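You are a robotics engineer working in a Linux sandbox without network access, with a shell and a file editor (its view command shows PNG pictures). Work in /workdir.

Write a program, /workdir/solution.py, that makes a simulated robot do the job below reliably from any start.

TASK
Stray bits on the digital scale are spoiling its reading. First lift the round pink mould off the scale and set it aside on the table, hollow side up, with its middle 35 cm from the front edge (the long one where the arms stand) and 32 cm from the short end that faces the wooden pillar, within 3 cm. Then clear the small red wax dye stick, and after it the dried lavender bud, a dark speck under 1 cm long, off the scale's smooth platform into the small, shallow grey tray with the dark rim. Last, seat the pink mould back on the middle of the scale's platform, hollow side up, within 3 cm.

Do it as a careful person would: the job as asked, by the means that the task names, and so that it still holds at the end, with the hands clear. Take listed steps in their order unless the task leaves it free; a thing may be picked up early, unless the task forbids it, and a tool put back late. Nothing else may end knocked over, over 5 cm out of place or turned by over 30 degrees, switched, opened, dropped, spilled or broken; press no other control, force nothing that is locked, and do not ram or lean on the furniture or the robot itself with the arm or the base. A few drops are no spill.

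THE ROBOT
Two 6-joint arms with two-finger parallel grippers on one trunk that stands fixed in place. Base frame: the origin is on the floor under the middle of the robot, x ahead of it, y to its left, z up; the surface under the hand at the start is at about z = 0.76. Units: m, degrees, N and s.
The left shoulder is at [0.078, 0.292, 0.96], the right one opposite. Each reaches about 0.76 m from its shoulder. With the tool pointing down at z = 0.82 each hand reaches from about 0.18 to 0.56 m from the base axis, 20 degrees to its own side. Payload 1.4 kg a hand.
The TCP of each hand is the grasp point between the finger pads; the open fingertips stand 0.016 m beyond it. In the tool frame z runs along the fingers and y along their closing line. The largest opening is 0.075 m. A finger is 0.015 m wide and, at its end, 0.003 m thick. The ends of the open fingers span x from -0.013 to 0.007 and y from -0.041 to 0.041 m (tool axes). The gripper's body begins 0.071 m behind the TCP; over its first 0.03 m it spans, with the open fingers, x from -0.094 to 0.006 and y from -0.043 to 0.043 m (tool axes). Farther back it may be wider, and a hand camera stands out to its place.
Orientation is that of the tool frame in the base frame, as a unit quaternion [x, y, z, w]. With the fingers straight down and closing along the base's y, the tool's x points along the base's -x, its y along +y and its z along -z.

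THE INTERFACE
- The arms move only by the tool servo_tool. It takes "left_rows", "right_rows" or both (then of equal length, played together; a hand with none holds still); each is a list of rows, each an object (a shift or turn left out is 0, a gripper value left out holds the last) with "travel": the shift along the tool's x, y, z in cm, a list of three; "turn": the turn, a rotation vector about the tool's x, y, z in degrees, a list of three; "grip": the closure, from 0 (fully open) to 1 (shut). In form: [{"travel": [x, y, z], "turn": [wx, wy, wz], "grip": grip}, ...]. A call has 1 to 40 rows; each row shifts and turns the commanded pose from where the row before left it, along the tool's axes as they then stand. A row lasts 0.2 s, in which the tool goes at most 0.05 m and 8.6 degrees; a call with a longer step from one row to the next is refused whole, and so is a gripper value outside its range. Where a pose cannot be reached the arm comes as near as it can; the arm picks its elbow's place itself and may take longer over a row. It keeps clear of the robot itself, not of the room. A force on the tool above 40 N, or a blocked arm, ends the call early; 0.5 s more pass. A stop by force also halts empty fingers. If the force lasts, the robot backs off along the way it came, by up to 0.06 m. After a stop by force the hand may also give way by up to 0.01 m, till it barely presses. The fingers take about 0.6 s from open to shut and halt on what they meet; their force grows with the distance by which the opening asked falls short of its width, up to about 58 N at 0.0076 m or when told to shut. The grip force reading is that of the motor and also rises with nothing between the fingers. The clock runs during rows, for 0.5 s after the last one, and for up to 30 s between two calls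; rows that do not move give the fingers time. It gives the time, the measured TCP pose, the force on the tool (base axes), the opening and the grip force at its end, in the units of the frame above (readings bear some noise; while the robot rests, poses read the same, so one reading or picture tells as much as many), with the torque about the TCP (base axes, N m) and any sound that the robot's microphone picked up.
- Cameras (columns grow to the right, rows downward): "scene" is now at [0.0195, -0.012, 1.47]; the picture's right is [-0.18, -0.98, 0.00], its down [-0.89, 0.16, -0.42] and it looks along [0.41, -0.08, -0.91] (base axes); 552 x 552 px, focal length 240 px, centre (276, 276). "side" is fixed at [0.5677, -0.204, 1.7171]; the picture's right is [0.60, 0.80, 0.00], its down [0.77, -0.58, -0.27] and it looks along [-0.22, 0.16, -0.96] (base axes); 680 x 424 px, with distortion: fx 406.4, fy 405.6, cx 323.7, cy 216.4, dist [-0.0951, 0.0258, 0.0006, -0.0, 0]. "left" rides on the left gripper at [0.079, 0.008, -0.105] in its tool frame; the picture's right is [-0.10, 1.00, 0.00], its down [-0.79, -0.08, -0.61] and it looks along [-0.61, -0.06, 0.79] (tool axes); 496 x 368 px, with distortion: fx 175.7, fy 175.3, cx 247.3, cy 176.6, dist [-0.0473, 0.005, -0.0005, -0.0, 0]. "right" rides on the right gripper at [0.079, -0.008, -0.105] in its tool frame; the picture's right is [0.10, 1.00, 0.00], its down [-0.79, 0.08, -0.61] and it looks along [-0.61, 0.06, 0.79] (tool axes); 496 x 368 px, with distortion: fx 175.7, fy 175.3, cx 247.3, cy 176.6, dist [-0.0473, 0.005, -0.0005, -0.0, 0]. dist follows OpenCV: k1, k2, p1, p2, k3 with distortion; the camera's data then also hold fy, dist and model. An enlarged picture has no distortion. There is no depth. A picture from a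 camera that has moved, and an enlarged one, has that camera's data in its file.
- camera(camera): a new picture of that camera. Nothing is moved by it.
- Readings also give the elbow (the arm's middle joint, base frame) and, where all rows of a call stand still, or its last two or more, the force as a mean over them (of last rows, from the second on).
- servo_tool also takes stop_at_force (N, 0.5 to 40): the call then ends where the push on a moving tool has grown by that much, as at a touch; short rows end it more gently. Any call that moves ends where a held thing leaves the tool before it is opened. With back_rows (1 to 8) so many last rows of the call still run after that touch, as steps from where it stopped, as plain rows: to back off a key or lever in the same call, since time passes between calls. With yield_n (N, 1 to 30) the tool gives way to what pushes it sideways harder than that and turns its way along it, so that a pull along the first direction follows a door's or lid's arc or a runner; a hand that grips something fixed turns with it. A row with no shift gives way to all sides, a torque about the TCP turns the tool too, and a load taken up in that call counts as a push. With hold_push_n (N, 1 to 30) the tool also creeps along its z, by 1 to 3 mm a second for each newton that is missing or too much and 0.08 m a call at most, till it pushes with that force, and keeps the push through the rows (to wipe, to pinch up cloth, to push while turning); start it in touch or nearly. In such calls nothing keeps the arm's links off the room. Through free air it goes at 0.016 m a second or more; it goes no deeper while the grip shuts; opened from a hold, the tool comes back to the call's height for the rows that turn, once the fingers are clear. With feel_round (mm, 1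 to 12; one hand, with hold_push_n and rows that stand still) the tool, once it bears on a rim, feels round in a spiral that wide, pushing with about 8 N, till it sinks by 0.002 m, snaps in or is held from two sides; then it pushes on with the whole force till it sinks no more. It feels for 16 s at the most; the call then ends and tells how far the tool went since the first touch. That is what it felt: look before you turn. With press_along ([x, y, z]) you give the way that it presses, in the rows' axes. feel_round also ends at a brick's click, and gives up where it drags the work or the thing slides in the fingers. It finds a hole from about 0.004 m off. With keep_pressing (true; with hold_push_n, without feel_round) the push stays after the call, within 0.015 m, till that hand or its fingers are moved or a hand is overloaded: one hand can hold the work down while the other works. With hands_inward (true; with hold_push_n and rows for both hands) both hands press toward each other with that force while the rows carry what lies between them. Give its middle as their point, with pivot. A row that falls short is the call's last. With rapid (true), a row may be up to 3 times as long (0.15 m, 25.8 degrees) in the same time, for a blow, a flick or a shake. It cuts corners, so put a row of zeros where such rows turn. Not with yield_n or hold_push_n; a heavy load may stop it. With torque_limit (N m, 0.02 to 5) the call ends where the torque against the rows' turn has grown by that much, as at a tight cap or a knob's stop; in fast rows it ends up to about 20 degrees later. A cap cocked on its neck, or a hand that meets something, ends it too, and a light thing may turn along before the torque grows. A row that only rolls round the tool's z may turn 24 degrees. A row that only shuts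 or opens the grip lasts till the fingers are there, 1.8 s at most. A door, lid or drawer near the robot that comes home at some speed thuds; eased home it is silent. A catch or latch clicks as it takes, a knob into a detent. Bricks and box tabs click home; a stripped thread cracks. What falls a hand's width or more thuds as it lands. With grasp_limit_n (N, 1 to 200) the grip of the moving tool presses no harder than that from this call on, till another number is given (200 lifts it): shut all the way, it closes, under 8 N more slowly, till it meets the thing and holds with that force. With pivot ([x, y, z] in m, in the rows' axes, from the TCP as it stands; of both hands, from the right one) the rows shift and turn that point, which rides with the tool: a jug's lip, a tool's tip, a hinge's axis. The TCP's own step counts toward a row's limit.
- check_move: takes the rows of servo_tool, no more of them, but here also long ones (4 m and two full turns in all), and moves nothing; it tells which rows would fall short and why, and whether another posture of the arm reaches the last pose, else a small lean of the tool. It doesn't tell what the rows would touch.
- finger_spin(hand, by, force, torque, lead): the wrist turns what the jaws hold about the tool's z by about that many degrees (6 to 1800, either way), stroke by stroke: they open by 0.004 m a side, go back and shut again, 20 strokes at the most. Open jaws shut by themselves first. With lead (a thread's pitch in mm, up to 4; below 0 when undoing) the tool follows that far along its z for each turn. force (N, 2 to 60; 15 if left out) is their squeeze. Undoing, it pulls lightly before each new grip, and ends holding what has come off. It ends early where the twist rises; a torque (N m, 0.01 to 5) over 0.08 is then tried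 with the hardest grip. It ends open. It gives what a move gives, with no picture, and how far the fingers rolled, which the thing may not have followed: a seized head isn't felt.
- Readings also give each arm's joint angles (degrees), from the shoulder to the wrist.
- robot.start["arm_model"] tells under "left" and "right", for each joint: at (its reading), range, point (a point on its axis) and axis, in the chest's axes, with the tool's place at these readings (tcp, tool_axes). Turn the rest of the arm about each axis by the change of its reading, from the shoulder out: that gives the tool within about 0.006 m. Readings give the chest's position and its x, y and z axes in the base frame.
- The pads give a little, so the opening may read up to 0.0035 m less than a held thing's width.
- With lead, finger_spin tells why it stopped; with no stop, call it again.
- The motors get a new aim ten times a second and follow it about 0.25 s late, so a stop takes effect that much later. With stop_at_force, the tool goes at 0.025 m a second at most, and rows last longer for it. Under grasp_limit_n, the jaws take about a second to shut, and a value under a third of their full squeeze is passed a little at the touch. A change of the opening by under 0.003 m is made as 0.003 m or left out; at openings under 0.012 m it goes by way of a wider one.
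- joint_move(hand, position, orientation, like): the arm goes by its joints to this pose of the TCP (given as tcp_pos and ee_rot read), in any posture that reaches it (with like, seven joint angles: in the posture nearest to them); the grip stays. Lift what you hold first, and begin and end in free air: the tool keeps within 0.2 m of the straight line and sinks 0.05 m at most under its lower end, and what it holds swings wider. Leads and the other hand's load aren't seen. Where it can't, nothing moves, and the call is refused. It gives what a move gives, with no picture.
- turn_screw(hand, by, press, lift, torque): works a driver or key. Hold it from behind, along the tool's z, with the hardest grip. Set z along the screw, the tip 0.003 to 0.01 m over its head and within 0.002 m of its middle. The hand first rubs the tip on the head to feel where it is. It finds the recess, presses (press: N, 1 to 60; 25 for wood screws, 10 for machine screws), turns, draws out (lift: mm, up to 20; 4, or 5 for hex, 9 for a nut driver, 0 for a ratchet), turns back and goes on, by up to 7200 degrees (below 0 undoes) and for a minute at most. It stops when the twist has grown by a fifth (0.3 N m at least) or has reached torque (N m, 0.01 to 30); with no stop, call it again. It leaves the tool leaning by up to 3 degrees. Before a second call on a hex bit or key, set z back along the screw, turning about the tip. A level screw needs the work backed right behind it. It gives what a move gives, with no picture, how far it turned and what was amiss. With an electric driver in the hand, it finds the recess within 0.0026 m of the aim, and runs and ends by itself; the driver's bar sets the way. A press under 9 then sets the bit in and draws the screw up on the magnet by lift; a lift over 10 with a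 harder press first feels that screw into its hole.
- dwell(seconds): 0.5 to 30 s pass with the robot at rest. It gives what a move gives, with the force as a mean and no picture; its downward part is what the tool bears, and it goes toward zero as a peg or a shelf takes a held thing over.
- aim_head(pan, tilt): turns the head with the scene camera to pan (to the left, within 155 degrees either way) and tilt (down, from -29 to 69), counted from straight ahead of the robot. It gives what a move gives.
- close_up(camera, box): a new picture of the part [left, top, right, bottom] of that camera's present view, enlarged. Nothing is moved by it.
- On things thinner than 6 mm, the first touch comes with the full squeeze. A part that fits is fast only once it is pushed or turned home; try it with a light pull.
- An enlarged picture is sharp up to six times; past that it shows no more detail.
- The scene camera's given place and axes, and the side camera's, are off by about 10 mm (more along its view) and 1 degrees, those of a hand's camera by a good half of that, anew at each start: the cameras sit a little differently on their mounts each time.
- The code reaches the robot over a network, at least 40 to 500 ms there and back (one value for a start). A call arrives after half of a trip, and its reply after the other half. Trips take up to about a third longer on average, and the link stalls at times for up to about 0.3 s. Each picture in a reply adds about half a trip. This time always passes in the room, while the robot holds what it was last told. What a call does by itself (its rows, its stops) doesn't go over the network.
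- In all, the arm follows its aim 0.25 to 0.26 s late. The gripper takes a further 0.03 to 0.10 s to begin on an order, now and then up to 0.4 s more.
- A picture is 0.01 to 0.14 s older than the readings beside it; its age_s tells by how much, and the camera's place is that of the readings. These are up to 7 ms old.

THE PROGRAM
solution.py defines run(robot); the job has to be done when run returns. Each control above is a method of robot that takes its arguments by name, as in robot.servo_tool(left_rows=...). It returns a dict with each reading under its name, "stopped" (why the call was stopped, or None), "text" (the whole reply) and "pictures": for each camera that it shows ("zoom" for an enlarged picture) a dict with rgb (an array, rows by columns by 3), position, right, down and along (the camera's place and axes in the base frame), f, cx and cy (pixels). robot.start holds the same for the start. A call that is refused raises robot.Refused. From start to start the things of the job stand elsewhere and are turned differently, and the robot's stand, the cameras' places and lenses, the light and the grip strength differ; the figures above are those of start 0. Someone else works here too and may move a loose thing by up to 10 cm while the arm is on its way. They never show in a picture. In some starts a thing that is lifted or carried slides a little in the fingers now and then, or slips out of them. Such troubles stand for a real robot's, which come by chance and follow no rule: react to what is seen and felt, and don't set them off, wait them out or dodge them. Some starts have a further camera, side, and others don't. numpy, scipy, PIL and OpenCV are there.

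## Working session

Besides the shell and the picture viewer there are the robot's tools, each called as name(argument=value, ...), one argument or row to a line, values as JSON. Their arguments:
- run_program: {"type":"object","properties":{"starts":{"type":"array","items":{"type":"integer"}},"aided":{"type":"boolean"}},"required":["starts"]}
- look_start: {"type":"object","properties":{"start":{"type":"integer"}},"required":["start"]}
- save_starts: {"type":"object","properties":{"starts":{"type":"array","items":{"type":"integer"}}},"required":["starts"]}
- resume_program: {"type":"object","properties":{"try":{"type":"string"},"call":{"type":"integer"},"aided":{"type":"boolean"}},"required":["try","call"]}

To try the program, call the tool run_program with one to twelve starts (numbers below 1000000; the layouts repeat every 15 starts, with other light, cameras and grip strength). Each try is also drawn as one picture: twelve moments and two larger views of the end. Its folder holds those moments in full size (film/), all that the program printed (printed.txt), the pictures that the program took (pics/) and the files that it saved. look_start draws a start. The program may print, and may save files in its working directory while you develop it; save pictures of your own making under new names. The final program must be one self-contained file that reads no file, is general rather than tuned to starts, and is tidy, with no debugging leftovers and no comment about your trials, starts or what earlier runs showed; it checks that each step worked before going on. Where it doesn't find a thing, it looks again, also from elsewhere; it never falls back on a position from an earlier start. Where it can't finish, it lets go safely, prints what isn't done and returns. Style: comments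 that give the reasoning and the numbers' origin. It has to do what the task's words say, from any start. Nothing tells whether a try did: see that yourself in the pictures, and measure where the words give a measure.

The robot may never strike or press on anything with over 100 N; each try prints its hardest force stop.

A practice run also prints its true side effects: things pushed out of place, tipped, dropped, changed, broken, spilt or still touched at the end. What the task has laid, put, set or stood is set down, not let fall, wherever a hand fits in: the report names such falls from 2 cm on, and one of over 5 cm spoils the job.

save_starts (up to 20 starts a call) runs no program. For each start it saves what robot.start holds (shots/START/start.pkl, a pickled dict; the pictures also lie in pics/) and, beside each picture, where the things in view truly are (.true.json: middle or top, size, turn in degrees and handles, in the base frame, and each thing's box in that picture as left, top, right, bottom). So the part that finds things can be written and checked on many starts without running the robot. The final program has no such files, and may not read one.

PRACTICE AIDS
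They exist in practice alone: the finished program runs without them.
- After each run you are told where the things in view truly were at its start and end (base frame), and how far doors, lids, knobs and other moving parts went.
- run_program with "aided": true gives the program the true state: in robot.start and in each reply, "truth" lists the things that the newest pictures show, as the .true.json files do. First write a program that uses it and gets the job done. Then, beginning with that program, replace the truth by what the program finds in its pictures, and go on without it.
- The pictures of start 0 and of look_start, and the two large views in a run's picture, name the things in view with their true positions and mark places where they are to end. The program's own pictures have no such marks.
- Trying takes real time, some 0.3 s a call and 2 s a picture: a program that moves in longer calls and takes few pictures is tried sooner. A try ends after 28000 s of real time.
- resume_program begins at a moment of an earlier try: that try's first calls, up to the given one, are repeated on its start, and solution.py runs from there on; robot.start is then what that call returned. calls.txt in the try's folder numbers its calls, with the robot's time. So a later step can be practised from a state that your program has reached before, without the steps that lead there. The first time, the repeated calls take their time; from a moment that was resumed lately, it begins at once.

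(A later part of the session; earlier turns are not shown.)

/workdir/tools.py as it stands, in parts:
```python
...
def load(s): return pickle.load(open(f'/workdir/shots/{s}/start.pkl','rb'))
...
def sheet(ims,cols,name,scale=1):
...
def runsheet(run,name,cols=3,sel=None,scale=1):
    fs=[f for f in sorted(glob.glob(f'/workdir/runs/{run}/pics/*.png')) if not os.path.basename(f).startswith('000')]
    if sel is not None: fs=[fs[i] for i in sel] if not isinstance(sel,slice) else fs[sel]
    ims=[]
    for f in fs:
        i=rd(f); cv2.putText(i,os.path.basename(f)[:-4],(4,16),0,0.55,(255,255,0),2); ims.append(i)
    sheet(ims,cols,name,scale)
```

run_program(
  starts=[0,1,8,9,12,3],
  aided=true,
)

```text
start 0: the program ran to its end; ended at 51 s after 29 calls; force stops 0; side effects: none; picture: runs/005_start0/film.png
truly, at the start (base frame, m): seven-petal silicone mould middle [0.4, 0.158, 0.812], turned -90.0 degrees; white desk top top [0.39, -0.2, 0.76], turned -90.0 degrees; wax dye stick middle [0.425, 0.063, 0.807], turned -90.0 degrees; small weighing tray top [0.415, -0.13, 0.763], turned -131.0 degrees; scale platform top [0.4, 0.118, 0.801], turned -90.0 degrees; digital scale middle [0.4, 0.102, 0.78], turned 0.0 degrees; tare button middle [0.35, 0.004, 0.783], slid to -0.0 (shut 0.0, open 0.002); scale power button middle [0.456, 0.005, 0.784], slid to -0.0 (shut 0.0, open 0.002); small weighing tray middle [0.415, -0.13, 0.766], turned -131.0 degrees; steel tray middle [0.625, 0.235, 0.769], turned -90.0 degrees; lockable drawer middle [0.344, -0.017, 0.64], slid to 0.0 (shut 0.0, open 0.33); large fresh five-petal wax flower middle [0.65, 0.285, 0.778], turned -90.0 degrees; five-petal silicone mould middle [0.65, 0.285,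 0.777], turned -90.0 degrees; wax rose middle [0.55, 0.415, 0.775], turned -90.0 degrees; wax dye stick middle [0.693, 0.053, 0.77], turned -87.0 degrees; blue hand fan rotor middle [0.659, -0.165, 0.803], turned to 0.0 degrees (shut 0.0, open 360.0)
truly, at the end (base frame, m): seven-petal silicone mould middle [0.4, 0.158, 0.812], turned -90.0 degrees; white desk top top [0.39, -0.2, 0.76], turned -90.0 degrees; wax dye stick middle [0.425, 0.063, 0.807], turned -90.0 degrees; small weighing tray top [0.415, -0.13, 0.763], turned -131.0 degrees; scale platform top [0.4, 0.118, 0.801], turned -90.0 degrees; small weighing tray middle [0.415, -0.13, 0.766], turned -131.0 degrees; scale power button middle [0.456, 0.005, 0.784], slid to -0.0 (shut 0.0, open 0.002); tare button middle [0.35, 0.004, 0.783], slid to -0.0 (shut 0.0, open 0.002); digital scale middle [0.4, 0.102, 0.78], turned 0.0 degrees; blue hand fan rotor middle [0.659, -0.165, 0.803], turned to 0.0 degrees (shut 0.0, open 360.0); blue hand fan middle [0.661, -0.204, 0.792], turned -87.0 degrees; modelling tool middle [0.669, -0.029, 0.77], turned -84.0 degrees; wax dye stick middle [0.693, -0.059, 0.77], turned -82.0 degrees; slotted basket middle [0.681, -0.238, 0.795], turned -90.0 degrees; black hand fan middle [0.701, -0.208, 0.831], turned -103.0 degrees; stick box middle [0.659, -0.277, 0.775], turned -90.0 degrees
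truly, parts that move: tare button slides from 0 (shut) to 2 (open) mm: -0 at the start, -0 to -0 on the way, -0 at the end; scale power button slides from 0 (shut) to 2 (open) mm: -0 at the start, -0 to -0 on the way, -0 at the end; lockable drawer slides from 0 (shut) to 330 (open) mm: 0 at the start, 0 to 0 on the way, 0 at the end; blue hand fan rotor turns from 0 (shut) to 360 (open) degrees: 0 at the start, 0 to 0 on the way, 0 at the end; black hand fan rotor turns from 0 (shut) to 360 (open) degrees: 0 at the start, 0 to 0 on the way, 0 at the end
 left t 3.2 cmd [0.3  0.45 0.96] err mm [ 0.3  0.4 -1.2] deg [ 0.5 -0.   0.1] F [-4.5, -3.4, -2.5] gap 0.0749 0.1 None
 right t 5.7 cmd [ 0.22 -0.25  0.93] err mm [0.1 0.9 1.8] deg [-0.   0.1 -0.1] F [2.4, 2.5, 1.7] gap 0.0749 0.0 None
 right t 9.9 cmd [ 0.2  -0.45  0.93] err mm [-3.3  2.3 -0.9] deg [0.1 0.4 0.2] F [-2.2, 2.4, -1.1] gap 0.0749 0.0 None
 right t 16.8 cmd [ 0.25 -0.2   0.93] err mm [-2.4 -1.6 -0.3] deg [-0.1  0.7  0.2] F [1.9, 0.0, 0.3] gap 0.0749 0.0 None
 right t 20.3 cmd [0.37  0.062 0.91 ] err mm [ 0.1 -2.8  3.1] deg [ 0.2 -0.3 -0.3] F [-4.3, -4.6, -0.7] gap 0.0749 0.1 None
grip right t 23.4 cmd [0.37  0.062 0.91 ] err mm [ 0.  -1.1  2.7] deg [ 0.5 -0.3 -0.2] F [-0.8, -2.3, 0.7] gap 0.0339 0.0 None
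 right t 25.6 cmd [0.4222 0.1394 0.862 ] err mm [-1.6 -1.5  3.9] deg [-0.3  0.3  0.3] F [-3.8, -7.0, 0.5] gap 0.0339 0.0 None
 right t 30.2 cmd [0.425 0.063 0.867] err mm [-1.5  2.5  4.2] deg [ 0.6 -0.4  0.8] F [-0.9, -1.9, 0.1] gap 0.0339 0.0 None
 right t 31.7 cmd [0.425 0.063 0.847] err mm [-0.4  3.8  8.9] deg [ 0.8 -0.6  0.8] F [-0.9, -1.0, 1.2] gap 0.0339 0.1 None
 right t 37.5 cmd [0.36  0.068 0.862] err mm [ 0.5 -2.8 -4.7] deg [-0.8  0.2 -0.5] F [-0.1, -0.5, -0.5] gap 0.0339 0.0 None
 right t 39.1 cmd [0.36  0.068 0.837] err mm [ 2.1 -1.   5.2] deg [ 0.3 -0.5 -0.3] F [1.5, 1.4, 0.7] gap 0.0339 0.0 None
 right t 42.3 cmd [0.36  0.068 0.872] err mm [ 0.6 -3.6 -8. ] deg [-0.9  0.3 -0.2] F [-0.8, -1.1, -2.0] gap 0.0339 0.1 None
 right t 48.1 cmd [ 0.415 -0.13   0.87 ] err mm [ 0.5  3.1 -3.9] deg [0.2 0.3 0.7] F [2.0, 1.7, -1.3] gap 0.0339 0.1 None
 right t 49.9 cmd [ 0.415 -0.13   0.83 ] err mm [0.8 2.6 2.8] deg [ 0.7 -0.3  0.5] F [-0.2, -0.3, 2.0] gap 0.0339 0.0 None

start 1: the program ran to its end; ended at 38 s after 29 calls; force stops 0; side effects: none; picture: runs/005_start1/film.png
truly, at the start (base frame, m): seven-petal silicone mould middle [0.35, 0.108, 0.812], turned -90.0 degrees; white desk top top [0.34, -0.25, 0.76], turned -90.0 degrees; wax dye stick middle [0.375, 0.013, 0.807], turned -90.0 degrees; small weighing tray top [0.258, -0.11, 0.763], turned -86.0 degrees; scale platform top [0.35, 0.068, 0.801], turned -90.0 degrees; scale power button middle [0.406, -0.045, 0.784], slid to -0.0 (shut 0.0, open 0.002); tare button middle [0.3, -0.046, 0.783], slid to -0.0 (shut 0.0, open 0.002); small weighing tray middle [0.258, -0.11, 0.766], turned -86.0 degrees; digital scale middle [0.35, 0.052, 0.78], turned 0.0 degrees; blue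 hand fan middle [0.611, -0.254, 0.792], turned -87.0 degrees; blue hand fan button middle [0.611, -0.263, 0.808], slid to -0.0 (shut 0.0, open 0.002); black hand fan rotor middle [0.662, -0.209, 0.844], turned to 0.0 degrees (shut 0.0, open 360.0); modelling tool middle [0.619, -0.079, 0.77], turned -84.0 degrees; black hand fan button middle [0.652, -0.252, 0.829], slid to -0.0 (shut 0.0, open 0.002); black hand fan middle [0.651, -0.258, 0.831], turned -103.0 degrees; slotted basket middle [0.631, -0.288, 0.795], turned -90.0 degrees
truly, at the end (base frame, m): seven-petal silicone mould middle [0.35, 0.108, 0.812], turned -90.0 degrees; white desk top top [0.34, -0.25, 0.76], turned -90.0 degrees; wax dye stick middle [0.38, 0.043, 0.807], turned -94.0 degrees; small weighing tray top [0.258, -0.11, 0.763], turned -86.0 degrees; dried lavender bud middle [0.31, 0.018, 0.802], turned -90.0 degrees; scale platform top [0.35, 0.068, 0.801], turned -90.0 degrees; small weighing tray middle [0.258, -0.11, 0.766], turned -86.0 degrees; tare button middle [0.3, -0.046, 0.783], slid to -0.0 (shut 0.0, open 0.002); scale power button middle [0.406, -0.045, 0.784], slid to -0.0 (shut 0.0, open 0.002); digital scale middle [0.35, 0.052, 0.78], turned 0.0 degrees; wax rose middle [0.5, 0.365, 0.775], turned -90.0 degrees; wax blossom middle [0.435, 0.611, 0.767], turned -95.0 degrees; wax pumpkin middle [0.432, 0.649, 0.771], turned -102.0 degrees; wax star middle [0.486, 0.606, 0.765], turned -93.0 degrees; wax daisy middle [0.436, 0.691, 0.765], turned -84.0 degrees; wax medallion middle [0.487, 0.66, 0.766], turned -99.0 degrees
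truly, parts that move: scale power button slides from 0 (shut) to 2 (open) mm: -0 at the start, -0 to -0 on the way, -0 at the end; tare button slides from 0 (shut) to 2 (open) mm: -0 at the start, -0 to -0 on the way, -0 at the end; blue hand fan button slides from 0 (shut) to 2 (open) mm: -0 at the start, -0 to -0 on the way, -0 at the end; black hand fan rotor turns from 0 (shut) to 360 (open) degrees: 0 at the start, 0 to 0 on the way, 0 at the end; black hand fan button slides from 0 (shut) to 2 (open) mm: -0 at the start, -0 to -0 on the way, -0 at the end
 left t 3.2 cmd [0.3  0.45 0.96] err mm [-2.6  0.5  0. ] deg [ 0.8 -0.   0. ] F [-4.0, -4.5, -2.3] gap 0.0751 0.1 None
 right t 5.5 cmd [ 0.22 -0.25  0.93] err mm [0.5 1.3 0.1] deg [-0.1  0.3 -0.3] F [1.9, 1.5, 1.2] gap 0.0751 0.0 None
 right t 8.9 cmd [ 0.2  -0.45  0.93] err mm [-2.2  1.  -1.1] deg [-0.2  0.1  0.5] F [-1.5, 3.0, -0.6] gap 0.0751 0.1 None
 right t 13.6 cmd [ 0.25 -0.2   0.93] err mm [-2.4 -1.5  0. ] deg [ 0.2  0.2 -0.7] F [-2.5, -2.4, -1.6] gap 0.0751 0.1 None
 right t 16.2 cmd [0.32  0.012 0.91 ] err mm [-2.2 -2.7  1.4] deg [-0.2 -0.  -0.3] F [-2.2, -2.8, -0.6] gap 0.0751 0.0 None
grip right t 18.1 cmd [0.32  0.012 0.91 ] err mm [-1.1 -1.4  1.2] deg [ 0.  -0.3 -0.3] F [-1.8, -2.8, -0.9] gap 0.0333 0.0 None
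 right t 20.0 cmd [0.3722 0.0894 0.862 ] err mm [-1.4 -3.9  2.1] deg [-0.   0.2 -0. ] F [-1.3, -3.6, -0.3] gap 0.0333 0.0 None
 right t 23.2 cmd [0.375 0.013 0.867] err mm [-1.9  2.2  2.7] deg [ 0.3 -0.   0.5] F [-3.0, -3.3, 0.0] gap 0.0333 0.0 None
 right t 24.4 cmd [0.375 0.013 0.847] err mm [-1.   3.2  6.1] deg [ 0.5 -0.3  0.6] F [0.2, -0.2, 1.9] gap 0.0333 0.1 None
 right t 29.1 cmd [0.31  0.018 0.862] err mm [ 0.2 -2.7 -5.6] deg [-0.8  0.1 -0.6] F [-0.2, 0.4, -1.1] gap 0.0333 0.0 None
 right t 30.3 cmd [0.31  0.018 0.837] err mm [2.8 1.9 7.3] deg [ 0.7 -0.9 -0.6] F [0.7, 0.2, 1.6] gap 0.0333 0.0 None
 right t 32.1 cmd [0.31  0.018 0.872] err mm [-0.6 -4.1 -8.8] deg [-1.1  0.5 -0.6] F [1.1, 1.1, -1.9] gap 0.0333 0.0 None
 right t 36.2 cmd [ 0.258 -0.11   0.87 ] err mm [-0.9  2.1 -1.1] deg [-0.   0.5  0.8] F [2.0, 2.8, -0.3] gap 0.0333 0.0 None
 right t 37.6 cmd [ 0.258 -0.11   0.83 ] err mm [-0.9  2.6  3. ] deg [ 0.5 -0.   0.6] F [-1.9, 0.8, 1.9] gap 0.0333 0.1 None

start 8: the program ran to its end; ended at 37 s after 29 calls; force stops 0; side effects: none; picture: runs/005_start8/film.png
truly, at the start (base frame, m): seven-petal silicone mould middle [0.45, 0.058, 0.812], turned -90.0 degrees; white desk top top [0.44, -0.3, 0.76], turned -90.0 degrees; wax dye stick middle [0.475, -0.037, 0.807], turned -90.0 degrees; small weighing tray top [0.475, -0.217, 0.763], turned 143.0 degrees; scale platform top [0.45, 0.018, 0.801], turned -90.0 degrees; tare button middle [0.4, -0.096, 0.783], slid to -0.0 (shut 0.0, open 0.002); small weighing tray middle [0.475, -0.217, 0.766], turned 143.0 degrees; scale power button middle [0.506, -0.095, 0.784], slid to -0.0 (shut 0.0, open 0.002); digital scale middle [0.45, 0.002, 0.78], turned 0.0 degrees; lockable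 drawer middle [0.394, -0.117, 0.64], slid to 0.0 (shut 0.0, open 0.33); wax blossom middle [0.535, 0.561, 0.767], turned -95.0 degrees; wax pumpkin middle [0.532, 0.599, 0.771], turned -102.0 degrees; wax rose middle [0.6, 0.315, 0.775], turned -90.0 degrees; wax star middle [0.586, 0.556, 0.765], turned -93.0 degrees; wax daisy middle [0.536, 0.641, 0.765], turned -84.0 degrees; wax medallion middle [0.587, 0.61, 0.766], turned -99.0 degrees
truly, at the end (base frame, m): seven-petal silicone mould middle [0.45, 0.058, 0.812], turned -90.0 degrees; white desk top top [0.44, -0.3, 0.76], turned -90.0 degrees; wax dye stick middle [0.475, -0.037, 0.807], turned -90.0 degrees; small weighing tray top [0.475, -0.217, 0.763], turned 143.0 degrees; scale platform top [0.45, 0.018, 0.801], turned -90.0 degrees; small weighing tray middle [0.475, -0.217, 0.766], turned 143.0 degrees; tare button middle [0.4, -0.096, 0.783], slid to -0.0 (shut 0.0, open 0.002); digital scale middle [0.45, 0.002, 0.78], turned 0.0 degrees; blue hand fan rotor middle [0.709, -0.265, 0.803], turned to 0.0 degrees (shut 0.0, open 360.0); lockable drawer middle [0.394, -0.117, 0.64], slid to 0.0 (shut 0.0, open 0.33); blue hand fan middle [0.711, -0.304, 0.792], turned -87.0 degrees; modelling tool middle [0.719, -0.129, 0.77], turned -84.0 degrees; wax dye stick middle [0.743, -0.159, 0.77], turned -82.0 degrees; black hand fan middle [0.751, -0.308, 0.831], turned -103.0 degrees; black hand fan rotor middle [0.762, -0.259, 0.844], turned to 0.0 degrees (shut 0.0, open 360.0); slotted basket middle [0.731, -0.338, 0.795], turned -90.0 degrees
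truly, parts that move: tare button slides from 0 (shut) to 2 (open) mm: -0 at the start, -0 to -0 on the way, -0 at the end; scale power button slides from 0 (shut) to 2 (open) mm: -0 at the start, -0 to -0 on the way, -0 at the end; lockable drawer slides from 0 (shut) to 330 (open) mm: 0 at the start, 0 to 0 on the way, 0 at the end; drawer lock turns from 0 (shut) to 90 (open) degrees: -0 at the start, -0 to -0 on the way, -0 at the end; blue hand fan rotor turns from 0 (shut) to 360 (open) degrees: 0 at the start, 0 to 0 on the way, 0 at the end; black hand fan rotor turns from 0 (shut) to 360 (open) degrees: 0 at the start, 0 to 0 on the way, 0 at the end
 left t 1.1 cmd [0.3  0.45 0.96] err mm [-5.1 -3.3  0.3] deg [-0.1  0.2  0.1] F [-3.6, -2.9, -1.2] gap 0.0749 0.0 None
 right t 3.4 cmd [ 0.22 -0.25  0.93] err mm [ 0.4 -0.1  1.5] deg [ 0.   0.  -0.6] F [2.3, -0.4, 0.8] gap 0.0749 0.1 None
 right t 7.1 cmd [ 0.2  -0.45  0.93] err mm [-1.9  3.  -2.9] deg [0.4 0.5 0.5] F [-1.4, 2.5, -1.3] gap 0.0749 0.0 None
 right t 12.4 cmd [ 0.25 -0.2   0.93] err mm [-3.2 -4.   0. ] deg [0.1 0.3 0. ] F [-3.1, -2.7, -1.6] gap 0.0749 0.1 None
 right t 15.2 cmd [ 0.42  -0.038  0.91 ] err mm [-0.  -1.7  4.3] deg [-0.2 -0.1 -0.4] F [-5.1, -3.0, -1.2] gap 0.0749 0.0 None
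grip right t 17.0 cmd [ 0.42  -0.038  0.91 ] err mm [1.8 0.1 4.6] deg [ 0.2 -0.5 -0.4] F [-1.8, -2.2, 0.1] gap 0.0338 0.2 None
 right t 18.9 cmd [0.4722 0.0394 0.862 ] err mm [-0.2 -2.1  4. ] deg [-0.2  0.3  0.3] F [-2.0, -2.0, 0.2] gap 0.0338 0.0 None
 right t 22.5 cmd [ 0.475 -0.037  0.867] err mm [-0.9  1.8  4.1] deg [ 0.6 -0.2  0.6] F [-5.2, -1.5, -1.5] gap 0.0338 0.0 None
 right t 23.8 cmd [ 0.475 -0.037  0.847] err mm [0.1 1.  8.3] deg [ 0.6 -0.4  0.5] F [1.0, 0.7, 1.3] gap 0.0338 0.1 None
 right t 28.8 cmd [ 0.41  -0.032  0.862] err mm [ 0.7 -1.3 -5.7] deg [-0.6  0.1 -0.7] F [3.1, 2.0, -1.0] gap 0.0338 0.1 None
 right t 30.2 cmd [ 0.41  -0.032  0.837] err mm [ 1.9 -0.5  7.3] deg [ 0.1 -0.7 -0.6] F [-0.5, -0.5, 0.6] gap 0.0338 0.1 None
 right t 32.4 cmd [ 0.41  -0.032  0.872] err mm [-1.  -4.  -6.8] deg [-0.9  0.5 -0.4] F [0.0, -0.2, -1.1] gap 0.0338 0.0 None
 right t 34.9 cmd [ 0.475 -0.217  0.87 ] err mm [-2.5 -2.2 -2.8] deg [-0.4  0.6  0.3] F [3.3, 0.8, -0.9] gap 0.0338 0.0 None
 right t 36.5 cmd [ 0.475 -0.217  0.83 ] err mm [ 1.8 -1.   5.6] deg [-0.1 -0.7  0.3] F [0.5, 0.5, 1.3] gap 0.0338 0.2 None

start 9: the program ran to its end; ended at 36 s after 29 calls; force stops 0; side effects: none; picture: runs/005_start9/film.png
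truly, at the start (base frame, m): seven-petal silicone mould middle [0.45, 0.108, 0.812], turned -90.0 degrees; white desk top top [0.44, -0.25, 0.76], turned -90.0 degrees; wax dye stick middle [0.475, 0.013, 0.807], turned -90.0 degrees; small weighing tray top [0.459, -0.277, 0.763], turned -100.0 degrees; scale platform top [0.45, 0.068, 0.801], turned -90.0 degrees; small weighing tray middle [0.459, -0.277, 0.766], turned -100.0 degrees; tare button middle [0.4, -0.046, 0.783], slid to -0.0 (shut 0.0, open 0.002); scale power button middle [0.506, -0.045, 0.784], slid to -0.0 (shut 0.0, open 0.002); digital scale middle [0.45, 0.052, 0.78], turned 0.0 degrees; lockable drawer middle [0.394, -0.067, 0.64], slid to 0.0 (shut 0.0, open 0.33); blue hand fan rotor middle [0.709, -0.215, 0.803], turned to 0.0 degrees (shut 0.0, open 360.0); blue hand fan button middle [0.711, -0.263, 0.808], slid to -0.0 (shut 0.0, open 0.002); blue hand fan middle [0.711, -0.254, 0.792], turned -87.0 degrees; wax blossom middle [0.535, 0.611, 0.767], turned -95.0 degrees; wax rose middle [0.6, 0.365, 0.775], turned -90.0 degrees; wax pumpkin middle [0.532, 0.649, 0.771], turned -102.0 degrees
truly, at the end (base frame, m): seven-petal silicone mould middle [0.45, 0.108, 0.812], turned -90.0 degrees; white desk top top [0.44, -0.25, 0.76], turned -90.0 degrees; wax dye stick middle [0.475, 0.013, 0.807], turned -90.0 degrees; small weighing tray top [0.459, -0.277, 0.763], turned -100.0 degrees; scale platform top [0.45, 0.068, 0.801], turned -90.0 degrees; small weighing tray middle [0.459, -0.277, 0.766], turned -100.0 degrees; scale power button middle [0.506, -0.045, 0.784], slid to -0.0 (shut 0.0, open 0.002); tare button middle [0.4, -0.046, 0.783], slid to -0.0 (shut 0.0, open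 0.002); blue hand fan button middle [0.711, -0.263, 0.808], slid to -0.0 (shut 0.0, open 0.002); blue hand fan middle [0.711, -0.254, 0.792], turned -87.0 degrees; blue hand fan rotor middle [0.709, -0.215, 0.803], turned to 0.0 degrees (shut 0.0, open 360.0); stick box middle [0.709, -0.327, 0.775], turned -90.0 degrees; small five-petal silicone mould middle [0.709, -0.358, 0.798], turned -90.0 degrees; slotted basket middle [0.731, -0.288, 0.795], turned -90.0 degrees; black hand fan button middle [0.752, -0.253, 0.829], slid to -0.0 (shut 0.0, open 0.002); lockable drawer middle [0.394, -0.067, 0.64], slid to 0.0 (shut 0.0, open 0.33)
truly, parts that move: tare button slides from 0 (shut) to 2 (open) mm: -0 at the start, -0 to -0 on the way, -0 at the end; scale power button slides from 0 (shut) to 2 (open) mm: -0 at the start, -0 to -0 on the way, -0 at the end; lockable drawer slides from 0 (shut) to 330 (open) mm: 0 at the start, 0 to 0 on the way, 0 at the end; blue hand fan rotor turns from 0 (shut) to 360 (open) degrees: 0 at the start, 0 to 0 on the way, 0 at the end; blue hand fan button slides from 0 (shut) to 2 (open) mm: -0 at the start, -0 to -0 on the way, -0 at the end; drawer lock turns from 0 (shut) to 90 (open) degrees: -0 at the start, -0 to -0 on the way, -0 at the end; black hand fan button slides from 0 (shut) to 2 (open) mm: -0 at the start, -0 to -0 on the way, -0 at the end
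 left t 1.0 cmd [0.3  0.45 0.96] err mm [ 1.4 -2.1  5.1] deg [ 0.2 -0.5  0.1] F [2.4, -1.1, 2.3] gap 0.0751 0.0 None
 right t 3.2 cmd [ 0.22 -0.25  0.93] err mm [ 2.9  0.9 -0.6] deg [ 0.5  0.  -0.6] F [2.9, 0.6, 1.3] gap 0.0751 0.1 None
 right t 6.7 cmd [ 0.2  -0.45  0.93] err mm [-4.   1.4  0.6] deg [-0.3  0.3  0.6] F [-1.9, 2.0, -1.3] gap 0.0751 0.1 None
 right t 11.2 cmd [ 0.25 -0.2   0.93] err mm [-3.  -0.7 -0.4] deg [ 0.3  0.3 -0.3] F [-2.0, -1.6, -1.8] gap 0.0751 0.0 None
 right t 14.2 cmd [0.42  0.012 0.91 ] err mm [ 0.2 -0.8  5.9] deg [-0.1 -0.7 -0.6] F [-5.0, -4.7, -2.1] gap 0.0751 0.1 None
grip right t 15.6 cmd [0.42  0.012 0.91 ] err mm [-0.3 -0.6  5.3] deg [ 0.1 -0.5 -0.5] F [-5.0, -4.4, -1.7] gap 0.034 0.0 None
 right t 17.4 cmd [0.4722 0.0894 0.862 ] err mm [ 0.2 -1.   3.8] deg [ 0.1 -0.   0.4] F [-4.5, -3.3, 0.3] gap 0.034 0.0 None
 right t 20.6 cmd [0.475 0.013 0.867] err mm [-2.1  1.4  4.3] deg [ 0.7 -0.3  0.7] F [-6.3, -5.0, -1.5] gap 0.034 0.1 None
 right t 21.8 cmd [0.475 0.013 0.847] err mm [-1.2  2.3  8.3] deg [ 0.7 -0.4  0.6] F [0.0, 0.1, 1.0] gap 0.034 0.1 None
 right t 26.4 cmd [0.41  0.018 0.862] err mm [-0.1 -1.5 -8.1] deg [-0.6  0.2 -0.6] F [2.7, 2.1, -0.6] gap 0.034 0.1 None
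 right t 27.6 cmd [0.41  0.018 0.837] err mm [ 0.5 -1.2 -0. ] deg [-0.1 -0.3 -0.6] F [0.8, 1.4, 0.1] gap 0.034 0.0 None
 right t 29.4 cmd [0.41  0.018 0.872] err mm [  0.2  -1.6 -10. ] deg [-0.7  0.4 -0.4] F [1.5, 1.5, -0.8] gap 0.034 0.0 None
 right t 33.8 cmd [ 0.459 -0.277  0.87 ] err mm [-2.   1.  -4.6] deg [0.2 0.9 0.5] F [1.3, 0.8, -0.8] gap 0.034 0.1 None
 right t 35.2 cmd [ 0.459 -0.277  0.83 ] err mm [0.8 0.8 6.7] deg [ 0.3 -0.4  0.4] F [0.0, 1.3, 1.9] gap 0.034 0.0 None

start 12: the program ran to its end; ended at 36 s after 29 calls; force stops 0; side effects: none; picture: runs/005_start12/film.png
truly, at the start (base frame, m): seven-petal silicone mould middle [0.4, 0.058, 0.812], turned -90.0 degrees; white desk top top [0.39, -0.3, 0.76], turned -90.0 degrees; wax dye stick middle [0.425, -0.037, 0.807], turned -90.0 degrees; small weighing tray top [0.379, -0.19, 0.763], turned -20.0 degrees; scale platform top [0.4, 0.018, 0.801], turned -90.0 degrees; small weighing tray middle [0.379, -0.19, 0.766], turned -20.0 degrees; tare button middle [0.35, -0.096, 0.783], slid to -0.0 (shut 0.0, open 0.002); scale power button middle [0.456, -0.095, 0.784], slid to -0.0 (shut 0.0, open 0.002); wax blossom middle [0.485, 0.561, 0.767], turned -95.0 degrees; wax pumpkin middle [0.482, 0.599, 0.771], turned -102.0 degrees; wax star middle [0.536, 0.556, 0.765], turned -93.0 degrees; digital scale middle [0.4, 0.002, 0.78], turned 0.0 degrees; wax daisy middle [0.486, 0.641, 0.765], turned -84.0 degrees; wax medallion middle [0.537, 0.61, 0.766], turned -99.0 degrees; wax rose middle [0.55, 0.315, 0.775], turned -90.0 degrees; wax bear middle [0.588, 0.562, 0.77], turned -79.0 degrees
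truly, at the end (base frame, m): seven-petal silicone mould middle [0.4, 0.058, 0.812], turned -90.0 degrees; white desk top top [0.39, -0.3, 0.76], turned -90.0 degrees; wax dye stick middle [0.425, -0.037, 0.807], turned -90.0 degrees; small weighing tray top [0.379, -0.19, 0.763], turned -20.0 degrees; scale platform top [0.4, 0.018, 0.801], turned -90.0 degrees; small weighing tray middle [0.379, -0.19, 0.766], turned -20.0 degrees; tare button middle [0.35, -0.096, 0.783], slid to -0.0 (shut 0.0, open 0.002); scale power button middle [0.456, -0.095, 0.784], slid to -0.0 (shut 0.0, open 0.002); digital scale middle [0.4, 0.002, 0.78], turned 0.0 degrees; lockable drawer middle [0.344, -0.117, 0.64], slid to 0.0 (shut 0.0, open 0.33); wax blossom middle [0.485, 0.561, 0.767], turned -95.0 degrees; blue hand fan rotor middle [0.659, -0.265, 0.803], turned to 0.0 degrees (shut 0.0, open 360.0); blue hand fan middle [0.661, -0.304, 0.792], turned -87.0 degrees; wax pumpkin middle [0.482, 0.599, 0.771], turned -102.0 degrees; modelling tool middle [0.669, -0.129, 0.77], turned -84.0 degrees; wax dye stick middle [0.693, -0.159, 0.77], turned -82.0 degrees
truly, parts that move: tare button slides from 0 (shut) to 2 (open) mm: -0 at the start, -0 to -0 on the way, -0 at the end; scale power button slides from 0 (shut) to 2 (open) mm: -0 at the start, -0 to -0 on the way, -0 at the end; lockable drawer slides from 0 (shut) to 330 (open) mm: 0 at the start, 0 to 0 on the way, 0 at the end; blue hand fan rotor turns from 0 (shut) to 360 (open) degrees: 0 at the start, 0 to 0 on the way, 0 at the end
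 left t 1.3 cmd [0.3  0.45 0.96] err mm [ 2.  -0.5 -3.5] deg [-0.  -0.   0.1] F [5.9, 2.6, 2.4] gap 0.0749 0.1 None
 right t 3.5 cmd [ 0.22 -0.25  0.93] err mm [2.4 1.7 0. ] deg [ 0.2 -0.2 -0.5] F [2.0, 0.9, 1.4] gap 0.0749 0.1 None
 right t 7.1 cmd [ 0.2  -0.45  0.93] err mm [-2.5  0.4 -0.9] deg [-0.2  0.2  0.7] F [-1.1, 2.0, -1.0] gap 0.0749 0.0 None
 right t 12.2 cmd [ 0.25 -0.2   0.93] err mm [-4.1 -0.5  0.7] deg [0.2 0.3 0. ] F [-4.5, -3.8, -1.7] gap 0.0749 0.1 None
 right t 14.7 cmd [ 0.37  -0.038  0.91 ] err mm [-2.  -3.1  2.5] deg [-0.6 -0.1 -0.5] F [-3.8, -3.2, -0.6] gap 0.0749 0.0 None
grip right t 16.5 cmd [ 0.37  -0.038  0.91 ] err mm [-1.3 -1.4  2. ] deg [-0.2  0.1 -0.4] F [-2.1, -1.4, -0.4] gap 0.0339 0.0 None
 right t 18.4 cmd [0.4222 0.0394 0.862 ] err mm [-1.3 -3.6  1.6] deg [-0.4  0.4  0.3] F [-3.4, -3.0, -0.1] gap 0.0339 0.1 None
 right t 21.9 cmd [ 0.425 -0.037  0.867] err mm [-1.2  1.6  2.3] deg [ 0.4 -0.   0.6] F [-4.1, -3.4, -0.9] gap 0.0339 0.0 None
 right t 23.2 cmd [ 0.425 -0.037  0.847] err mm [-0.2  2.5  5.6] deg [ 0.5 -0.2  0.7] F [0.4, -0.2, 1.0] gap 0.0339 0.0 None
 right t 28.0 cmd [ 0.36  -0.032  0.862] err mm [-1.7 -2.5 -5.4] deg [-0.8  0.6 -0.5] F [2.1, 2.1, -1.1] gap 0.0339 0.1 None
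 right t 29.3 cmd [ 0.36  -0.032  0.837] err mm [2.2 0.9 7.7] deg [ 0.5 -0.8 -0.6] F [0.7, -0.4, 1.8] gap 0.0339 0.1 None
 right t 31.3 cmd [ 0.36  -0.032  0.872] err mm [-2.1 -2.3 -9.3] deg [-1.1  0.8 -0.4] F [1.0, 0.2, -2.1] gap 0.0339 0.1 None
 right t 33.6 cmd [ 0.379 -0.19   0.87 ] err mm [ 1.  -1.4 -3.3] deg [-0.5  0.6 -0.2] F [3.4, 1.0, -0.4] gap 0.0339 0.1 None
 right t 35.1 cmd [ 0.379 -0.19   0.83 ] err mm [ 2.1 -1.   3.1] deg [-0.2 -0.2 -0.1] F [-1.1, 0.8, 0.8] gap 0.0339 0.0 None

start 3: the program ran to its end; ended at 45 s after 29 calls; force stops 0; side effects: none; picture: runs/005_start3/film.png
truly, at the start (base frame, m): seven-petal silicone mould middle [0.35, 0.158, 0.812], turned -90.0 degrees; white desk top top [0.34, -0.2, 0.76], turned -90.0 degrees; wax dye stick middle [0.375, 0.063, 0.807], turned -90.0 degrees; small weighing tray top [0.456, -0.185, 0.763], turned -153.0 degrees; scale platform top [0.35, 0.118, 0.801], turned -90.0 degrees; digital scale middle [0.35, 0.102, 0.78], turned 0.0 degrees; small weighing tray middle [0.456, -0.185, 0.766], turned -153.0 degrees; scale power button middle [0.406, 0.005, 0.784], slid to -0.0 (shut 0.0, open 0.002); tare button middle [0.3, 0.004, 0.783], slid to -0.0 (shut 0.0, open 0.002); steel tray middle [0.575, 0.235, 0.769], turned -90.0 degrees; blue hand fan rotor middle [0.609, -0.165, 0.803], turned to 0.0 degrees (shut 0.0, open 360.0); blue hand fan middle [0.611, -0.204, 0.792], turned -87.0 degrees; large fresh five-petal wax flower middle [0.6, 0.285, 0.778], turned -90.0 degrees; five-petal silicone mould middle [0.6, 0.285, 0.777], turned -90.0 degrees; stick box middle [0.609, -0.277, 0.775], turned -90.0 degrees; small five-petal silicone mould middle [0.609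, -0.308, 0.798], turned -90.0 degrees
truly, at the end (base frame, m): seven-petal silicone mould middle [0.35, 0.158, 0.812], turned -90.0 degrees; white desk top top [0.34, -0.2, 0.76], turned -90.0 degrees; wax dye stick middle [0.375, 0.063, 0.807], turned -90.0 degrees; small weighing tray top [0.456, -0.185, 0.763], turned -153.0 degrees; scale platform top [0.35, 0.118, 0.801], turned -90.0 degrees; small weighing tray middle [0.456, -0.185, 0.766], turned -153.0 degrees; blue hand fan rotor middle [0.609, -0.165, 0.803], turned to 0.0 degrees (shut 0.0, open 360.0); blue hand fan middle [0.611, -0.204, 0.792], turned -87.0 degrees; stick box middle [0.609, -0.277, 0.775], turned -90.0 degrees; slotted basket middle [0.631, -0.238, 0.795], turned -90.0 degrees; black hand fan button middle [0.652, -0.202, 0.829], slid to -0.0 (shut 0.0, open 0.002); scale power button middle [0.406, 0.005, 0.784], slid to -0.0 (shut 0.0, open 0.002); black hand fan middle [0.651, -0.208, 0.831], turned -103.0 degrees; small five-petal silicone mould middle [0.609, -0.308, 0.798], turned -90.0 degrees; black hand fan rotor middle [0.662, -0.159, 0.844], turned to 0.0 degrees (shut 0.0, open 360.0); wick box middle [0.662, -0.211, 0.786], turned -90.0 degrees
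truly, parts that move: scale power button slides from 0 (shut) to 2 (open) mm: -0 at the start, -0 to -0 on the way, -0 at the end; tare button slides from 0 (shut) to 2 (open) mm: -0 at the start, -0 to -0 on the way, -0 at the end; blue hand fan rotor turns from 0 (shut) to 360 (open) degrees: 0 at the start, 0 to 0 on the way, 0 at the end; black hand fan rotor turns from 0 (shut) to 360 (open) degrees: 0 at the start, 0 to 0 on the way, 0 at the end; black hand fan button slides from 0 (shut) to 2 (open) mm: -0 at the start, -0 to -0 on the way, -0 at the end
 left t 2.9 cmd [0.3  0.45 0.96] err mm [-2.2  0.   0.8] deg [ 0.6 -0.   0.1] F [-5.4, -3.0, -2.6] gap 0.0751 0.1 None
 right t 5.3 cmd [ 0.22 -0.25  0.93] err mm [0.7 2.5 0.7] deg [ 0.  -0.1 -0.3] F [1.6, -0.4, 0.2] gap 0.0751 0.0 None
 right t 9.1 cmd [ 0.2  -0.45  0.93] err mm [-3.8  2.4 -1.1] deg [-0.2  0.4  0.2] F [-1.2, 1.8, -0.8] gap 0.0751 0.1 None
 right t 14.6 cmd [ 0.25 -0.2   0.93] err mm [-4.7 -0.7 -0.3] deg [0.2 0.4 0. ] F [-2.9, -2.1, -2.0] gap 0.0751 0.0 None
 right t 17.8 cmd [0.32  0.062 0.91 ] err mm [ 0.  -3.9  2.2] deg [-0.2  0.2 -0.6] F [-2.4, -3.7, -0.8] gap 0.0751 0.1 None
grip right t 19.8 cmd [0.32  0.062 0.91 ] err mm [ 0.  -3.8  2.2] deg [-0.1 -0.1 -0.7] F [-2.3, -2.9, -0.2] gap 0.0335 0.1 None
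 right t 21.8 cmd [0.3722 0.1394 0.862 ] err mm [-1.  -1.1  2.6] deg [0.  0.3 0.2] F [-3.5, -4.8, 0.2] gap 0.0335 0.1 None
 right t 25.6 cmd [0.375 0.063 0.867] err mm [-1.4  2.5  2.3] deg [ 0.3 -0.   0.8] F [-2.1, -2.9, -0.3] gap 0.0335 0.0 None
 right t 27.0 cmd [0.375 0.063 0.847] err mm [-0.6  3.4  8.4] deg [ 0.6 -0.3  0.6] F [1.0, 0.3, 2.6] gap 0.0335 0.1 None
 right t 32.1 cmd [0.31  0.068 0.862] err mm [ 0.4 -2.6 -4.4] deg [-0.4  0.  -0.5] F [0.2, -1.4, -1.6] gap 0.0335 0.0 None
 right t 33.5 cmd [0.31  0.068 0.837] err mm [1.7 0.9 6.9] deg [ 0.6 -0.7 -0.4] F [0.0, -0.4, 2.4] gap 0.0335 0.1 None
 right t 35.9 cmd [0.31  0.068 0.872] err mm [-0.3 -2.7 -9.5] deg [-0.9  0.4 -0.5] F [0.1, -0.2, -2.2] gap 0.0335 0.0 None
 right t 42.2 cmd [ 0.456 -0.185  0.87 ] err mm [-1.5  1.3  1.6] deg [ 0.3 -0.1  0.2] F [-5.2, -1.6, -0.5] gap 0.0335 0.1 None
 right t 43.8 cmd [ 0.456 -0.185  0.83 ] err mm [1.8 2.2 4.7] deg [ 0.4 -0.4  0.1] F [-0.7, 0.9, 1.9] gap 0.0335 0.0 None
```

```bash
cd /workdir; python3 -c "
from tools import *
runsheet('005_start1','v/a.png',4,scale=0.85)"; ls runs/005_start1
```

```text
calls.txt
data.pkl
film
film.png
pics
printed.txt
solution.py
```

View /workdir/v/a.png

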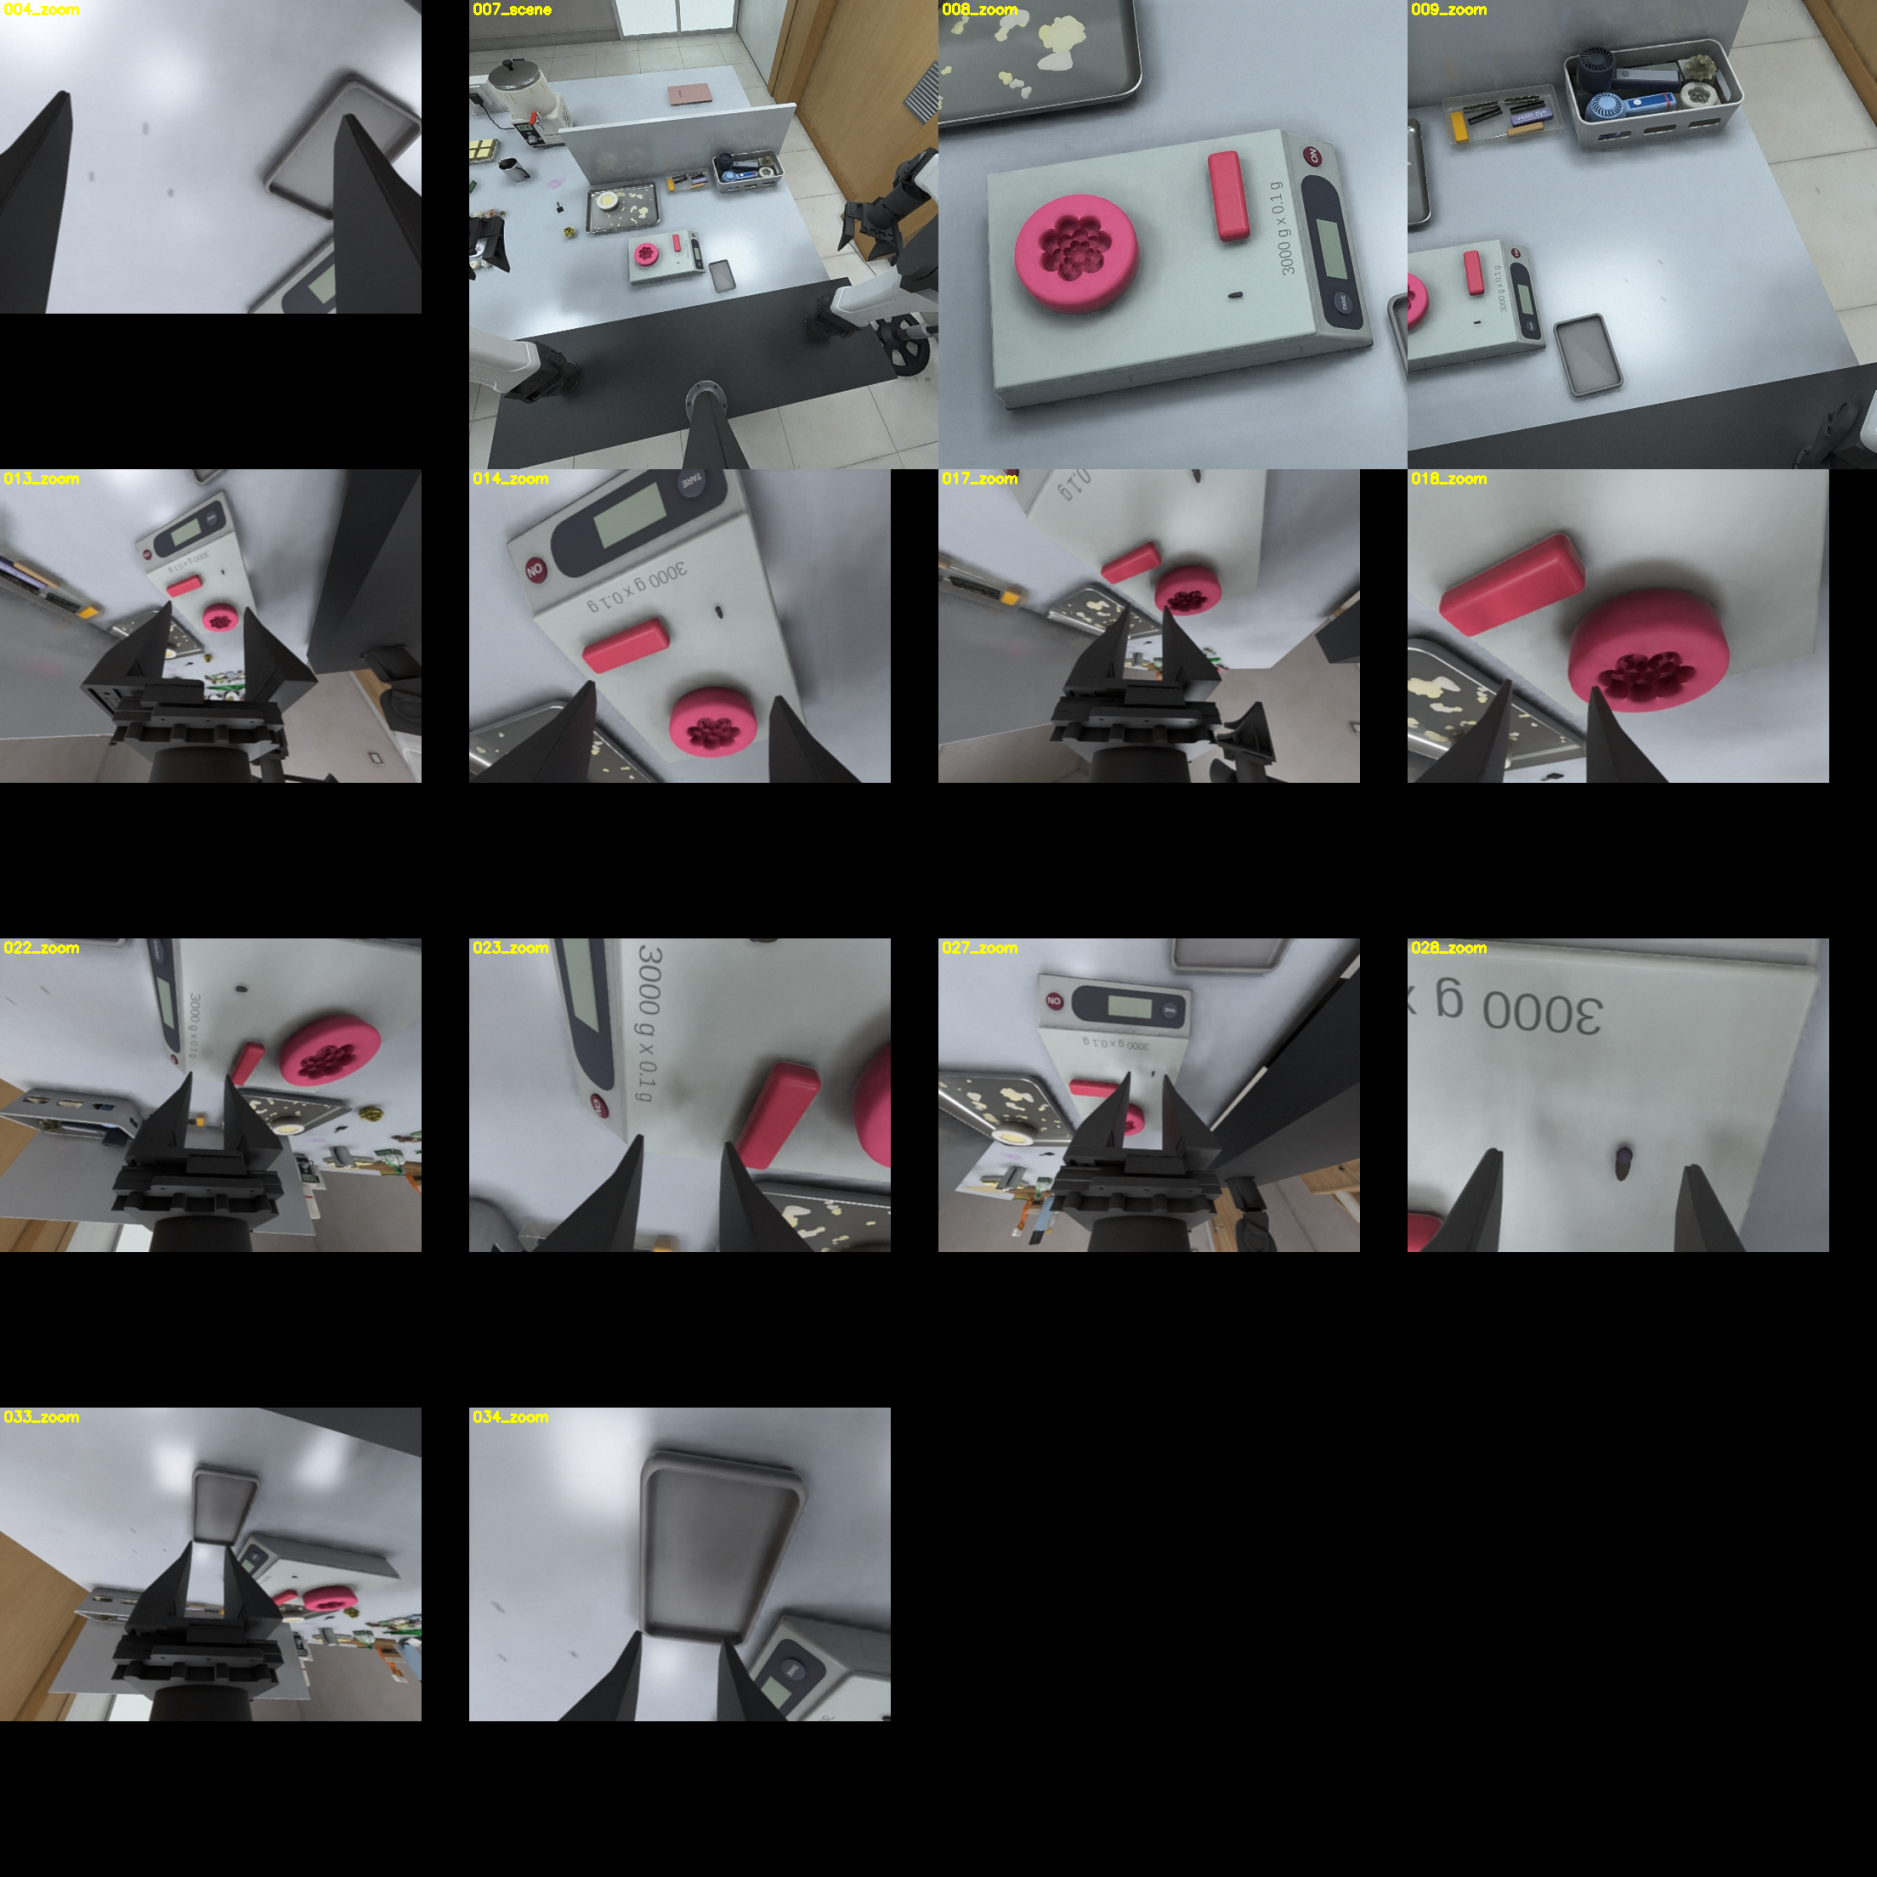

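```bash
cd /workdir; cat >> tools.py <<'E'
def data(run): return pickle.load(open(f'/workdir/runs/{run}/data.pkl','rb'))
def projn(p,X):
    d=np.asarray(X)-p['position']; z=d@p['along']
    return np.stack([p['cx']+p['f']*(d@p['right'])/z,p['cy']+p['f']*(d@p['down'])/z],-1)
def ortho(p,o,eu,ev,nu,nv):
    U,V=np.meshgrid(np.arange(nu),np.arange(nv))
    X=np.asarray(o)+U[...,None]*np.asarray(eu)+V[...,None]*np.asarray(ev)
    uv=projn(p,X).astype(np.float32)
    return cv2.remap(p['rgb'],uv[...,0],uv[...,1],cv2.INTER_CUBIC)
E
python3 -c "
from tools import *
ims=[]
for s,n in [(0,'scene_scale'),(9,'scene_scale'),(0,'over_z'),(12,'bud')]:
    D=data(f'005_start{s}'); p=D[n]
    ims.append(cv2.resize(p['rgb'],None,fx=1.7,fy=1.7,interpolation=cv2.INTER_CUBIC))
sheet(ims,2,'v/a.png')
"
```

```text
(no output)
```

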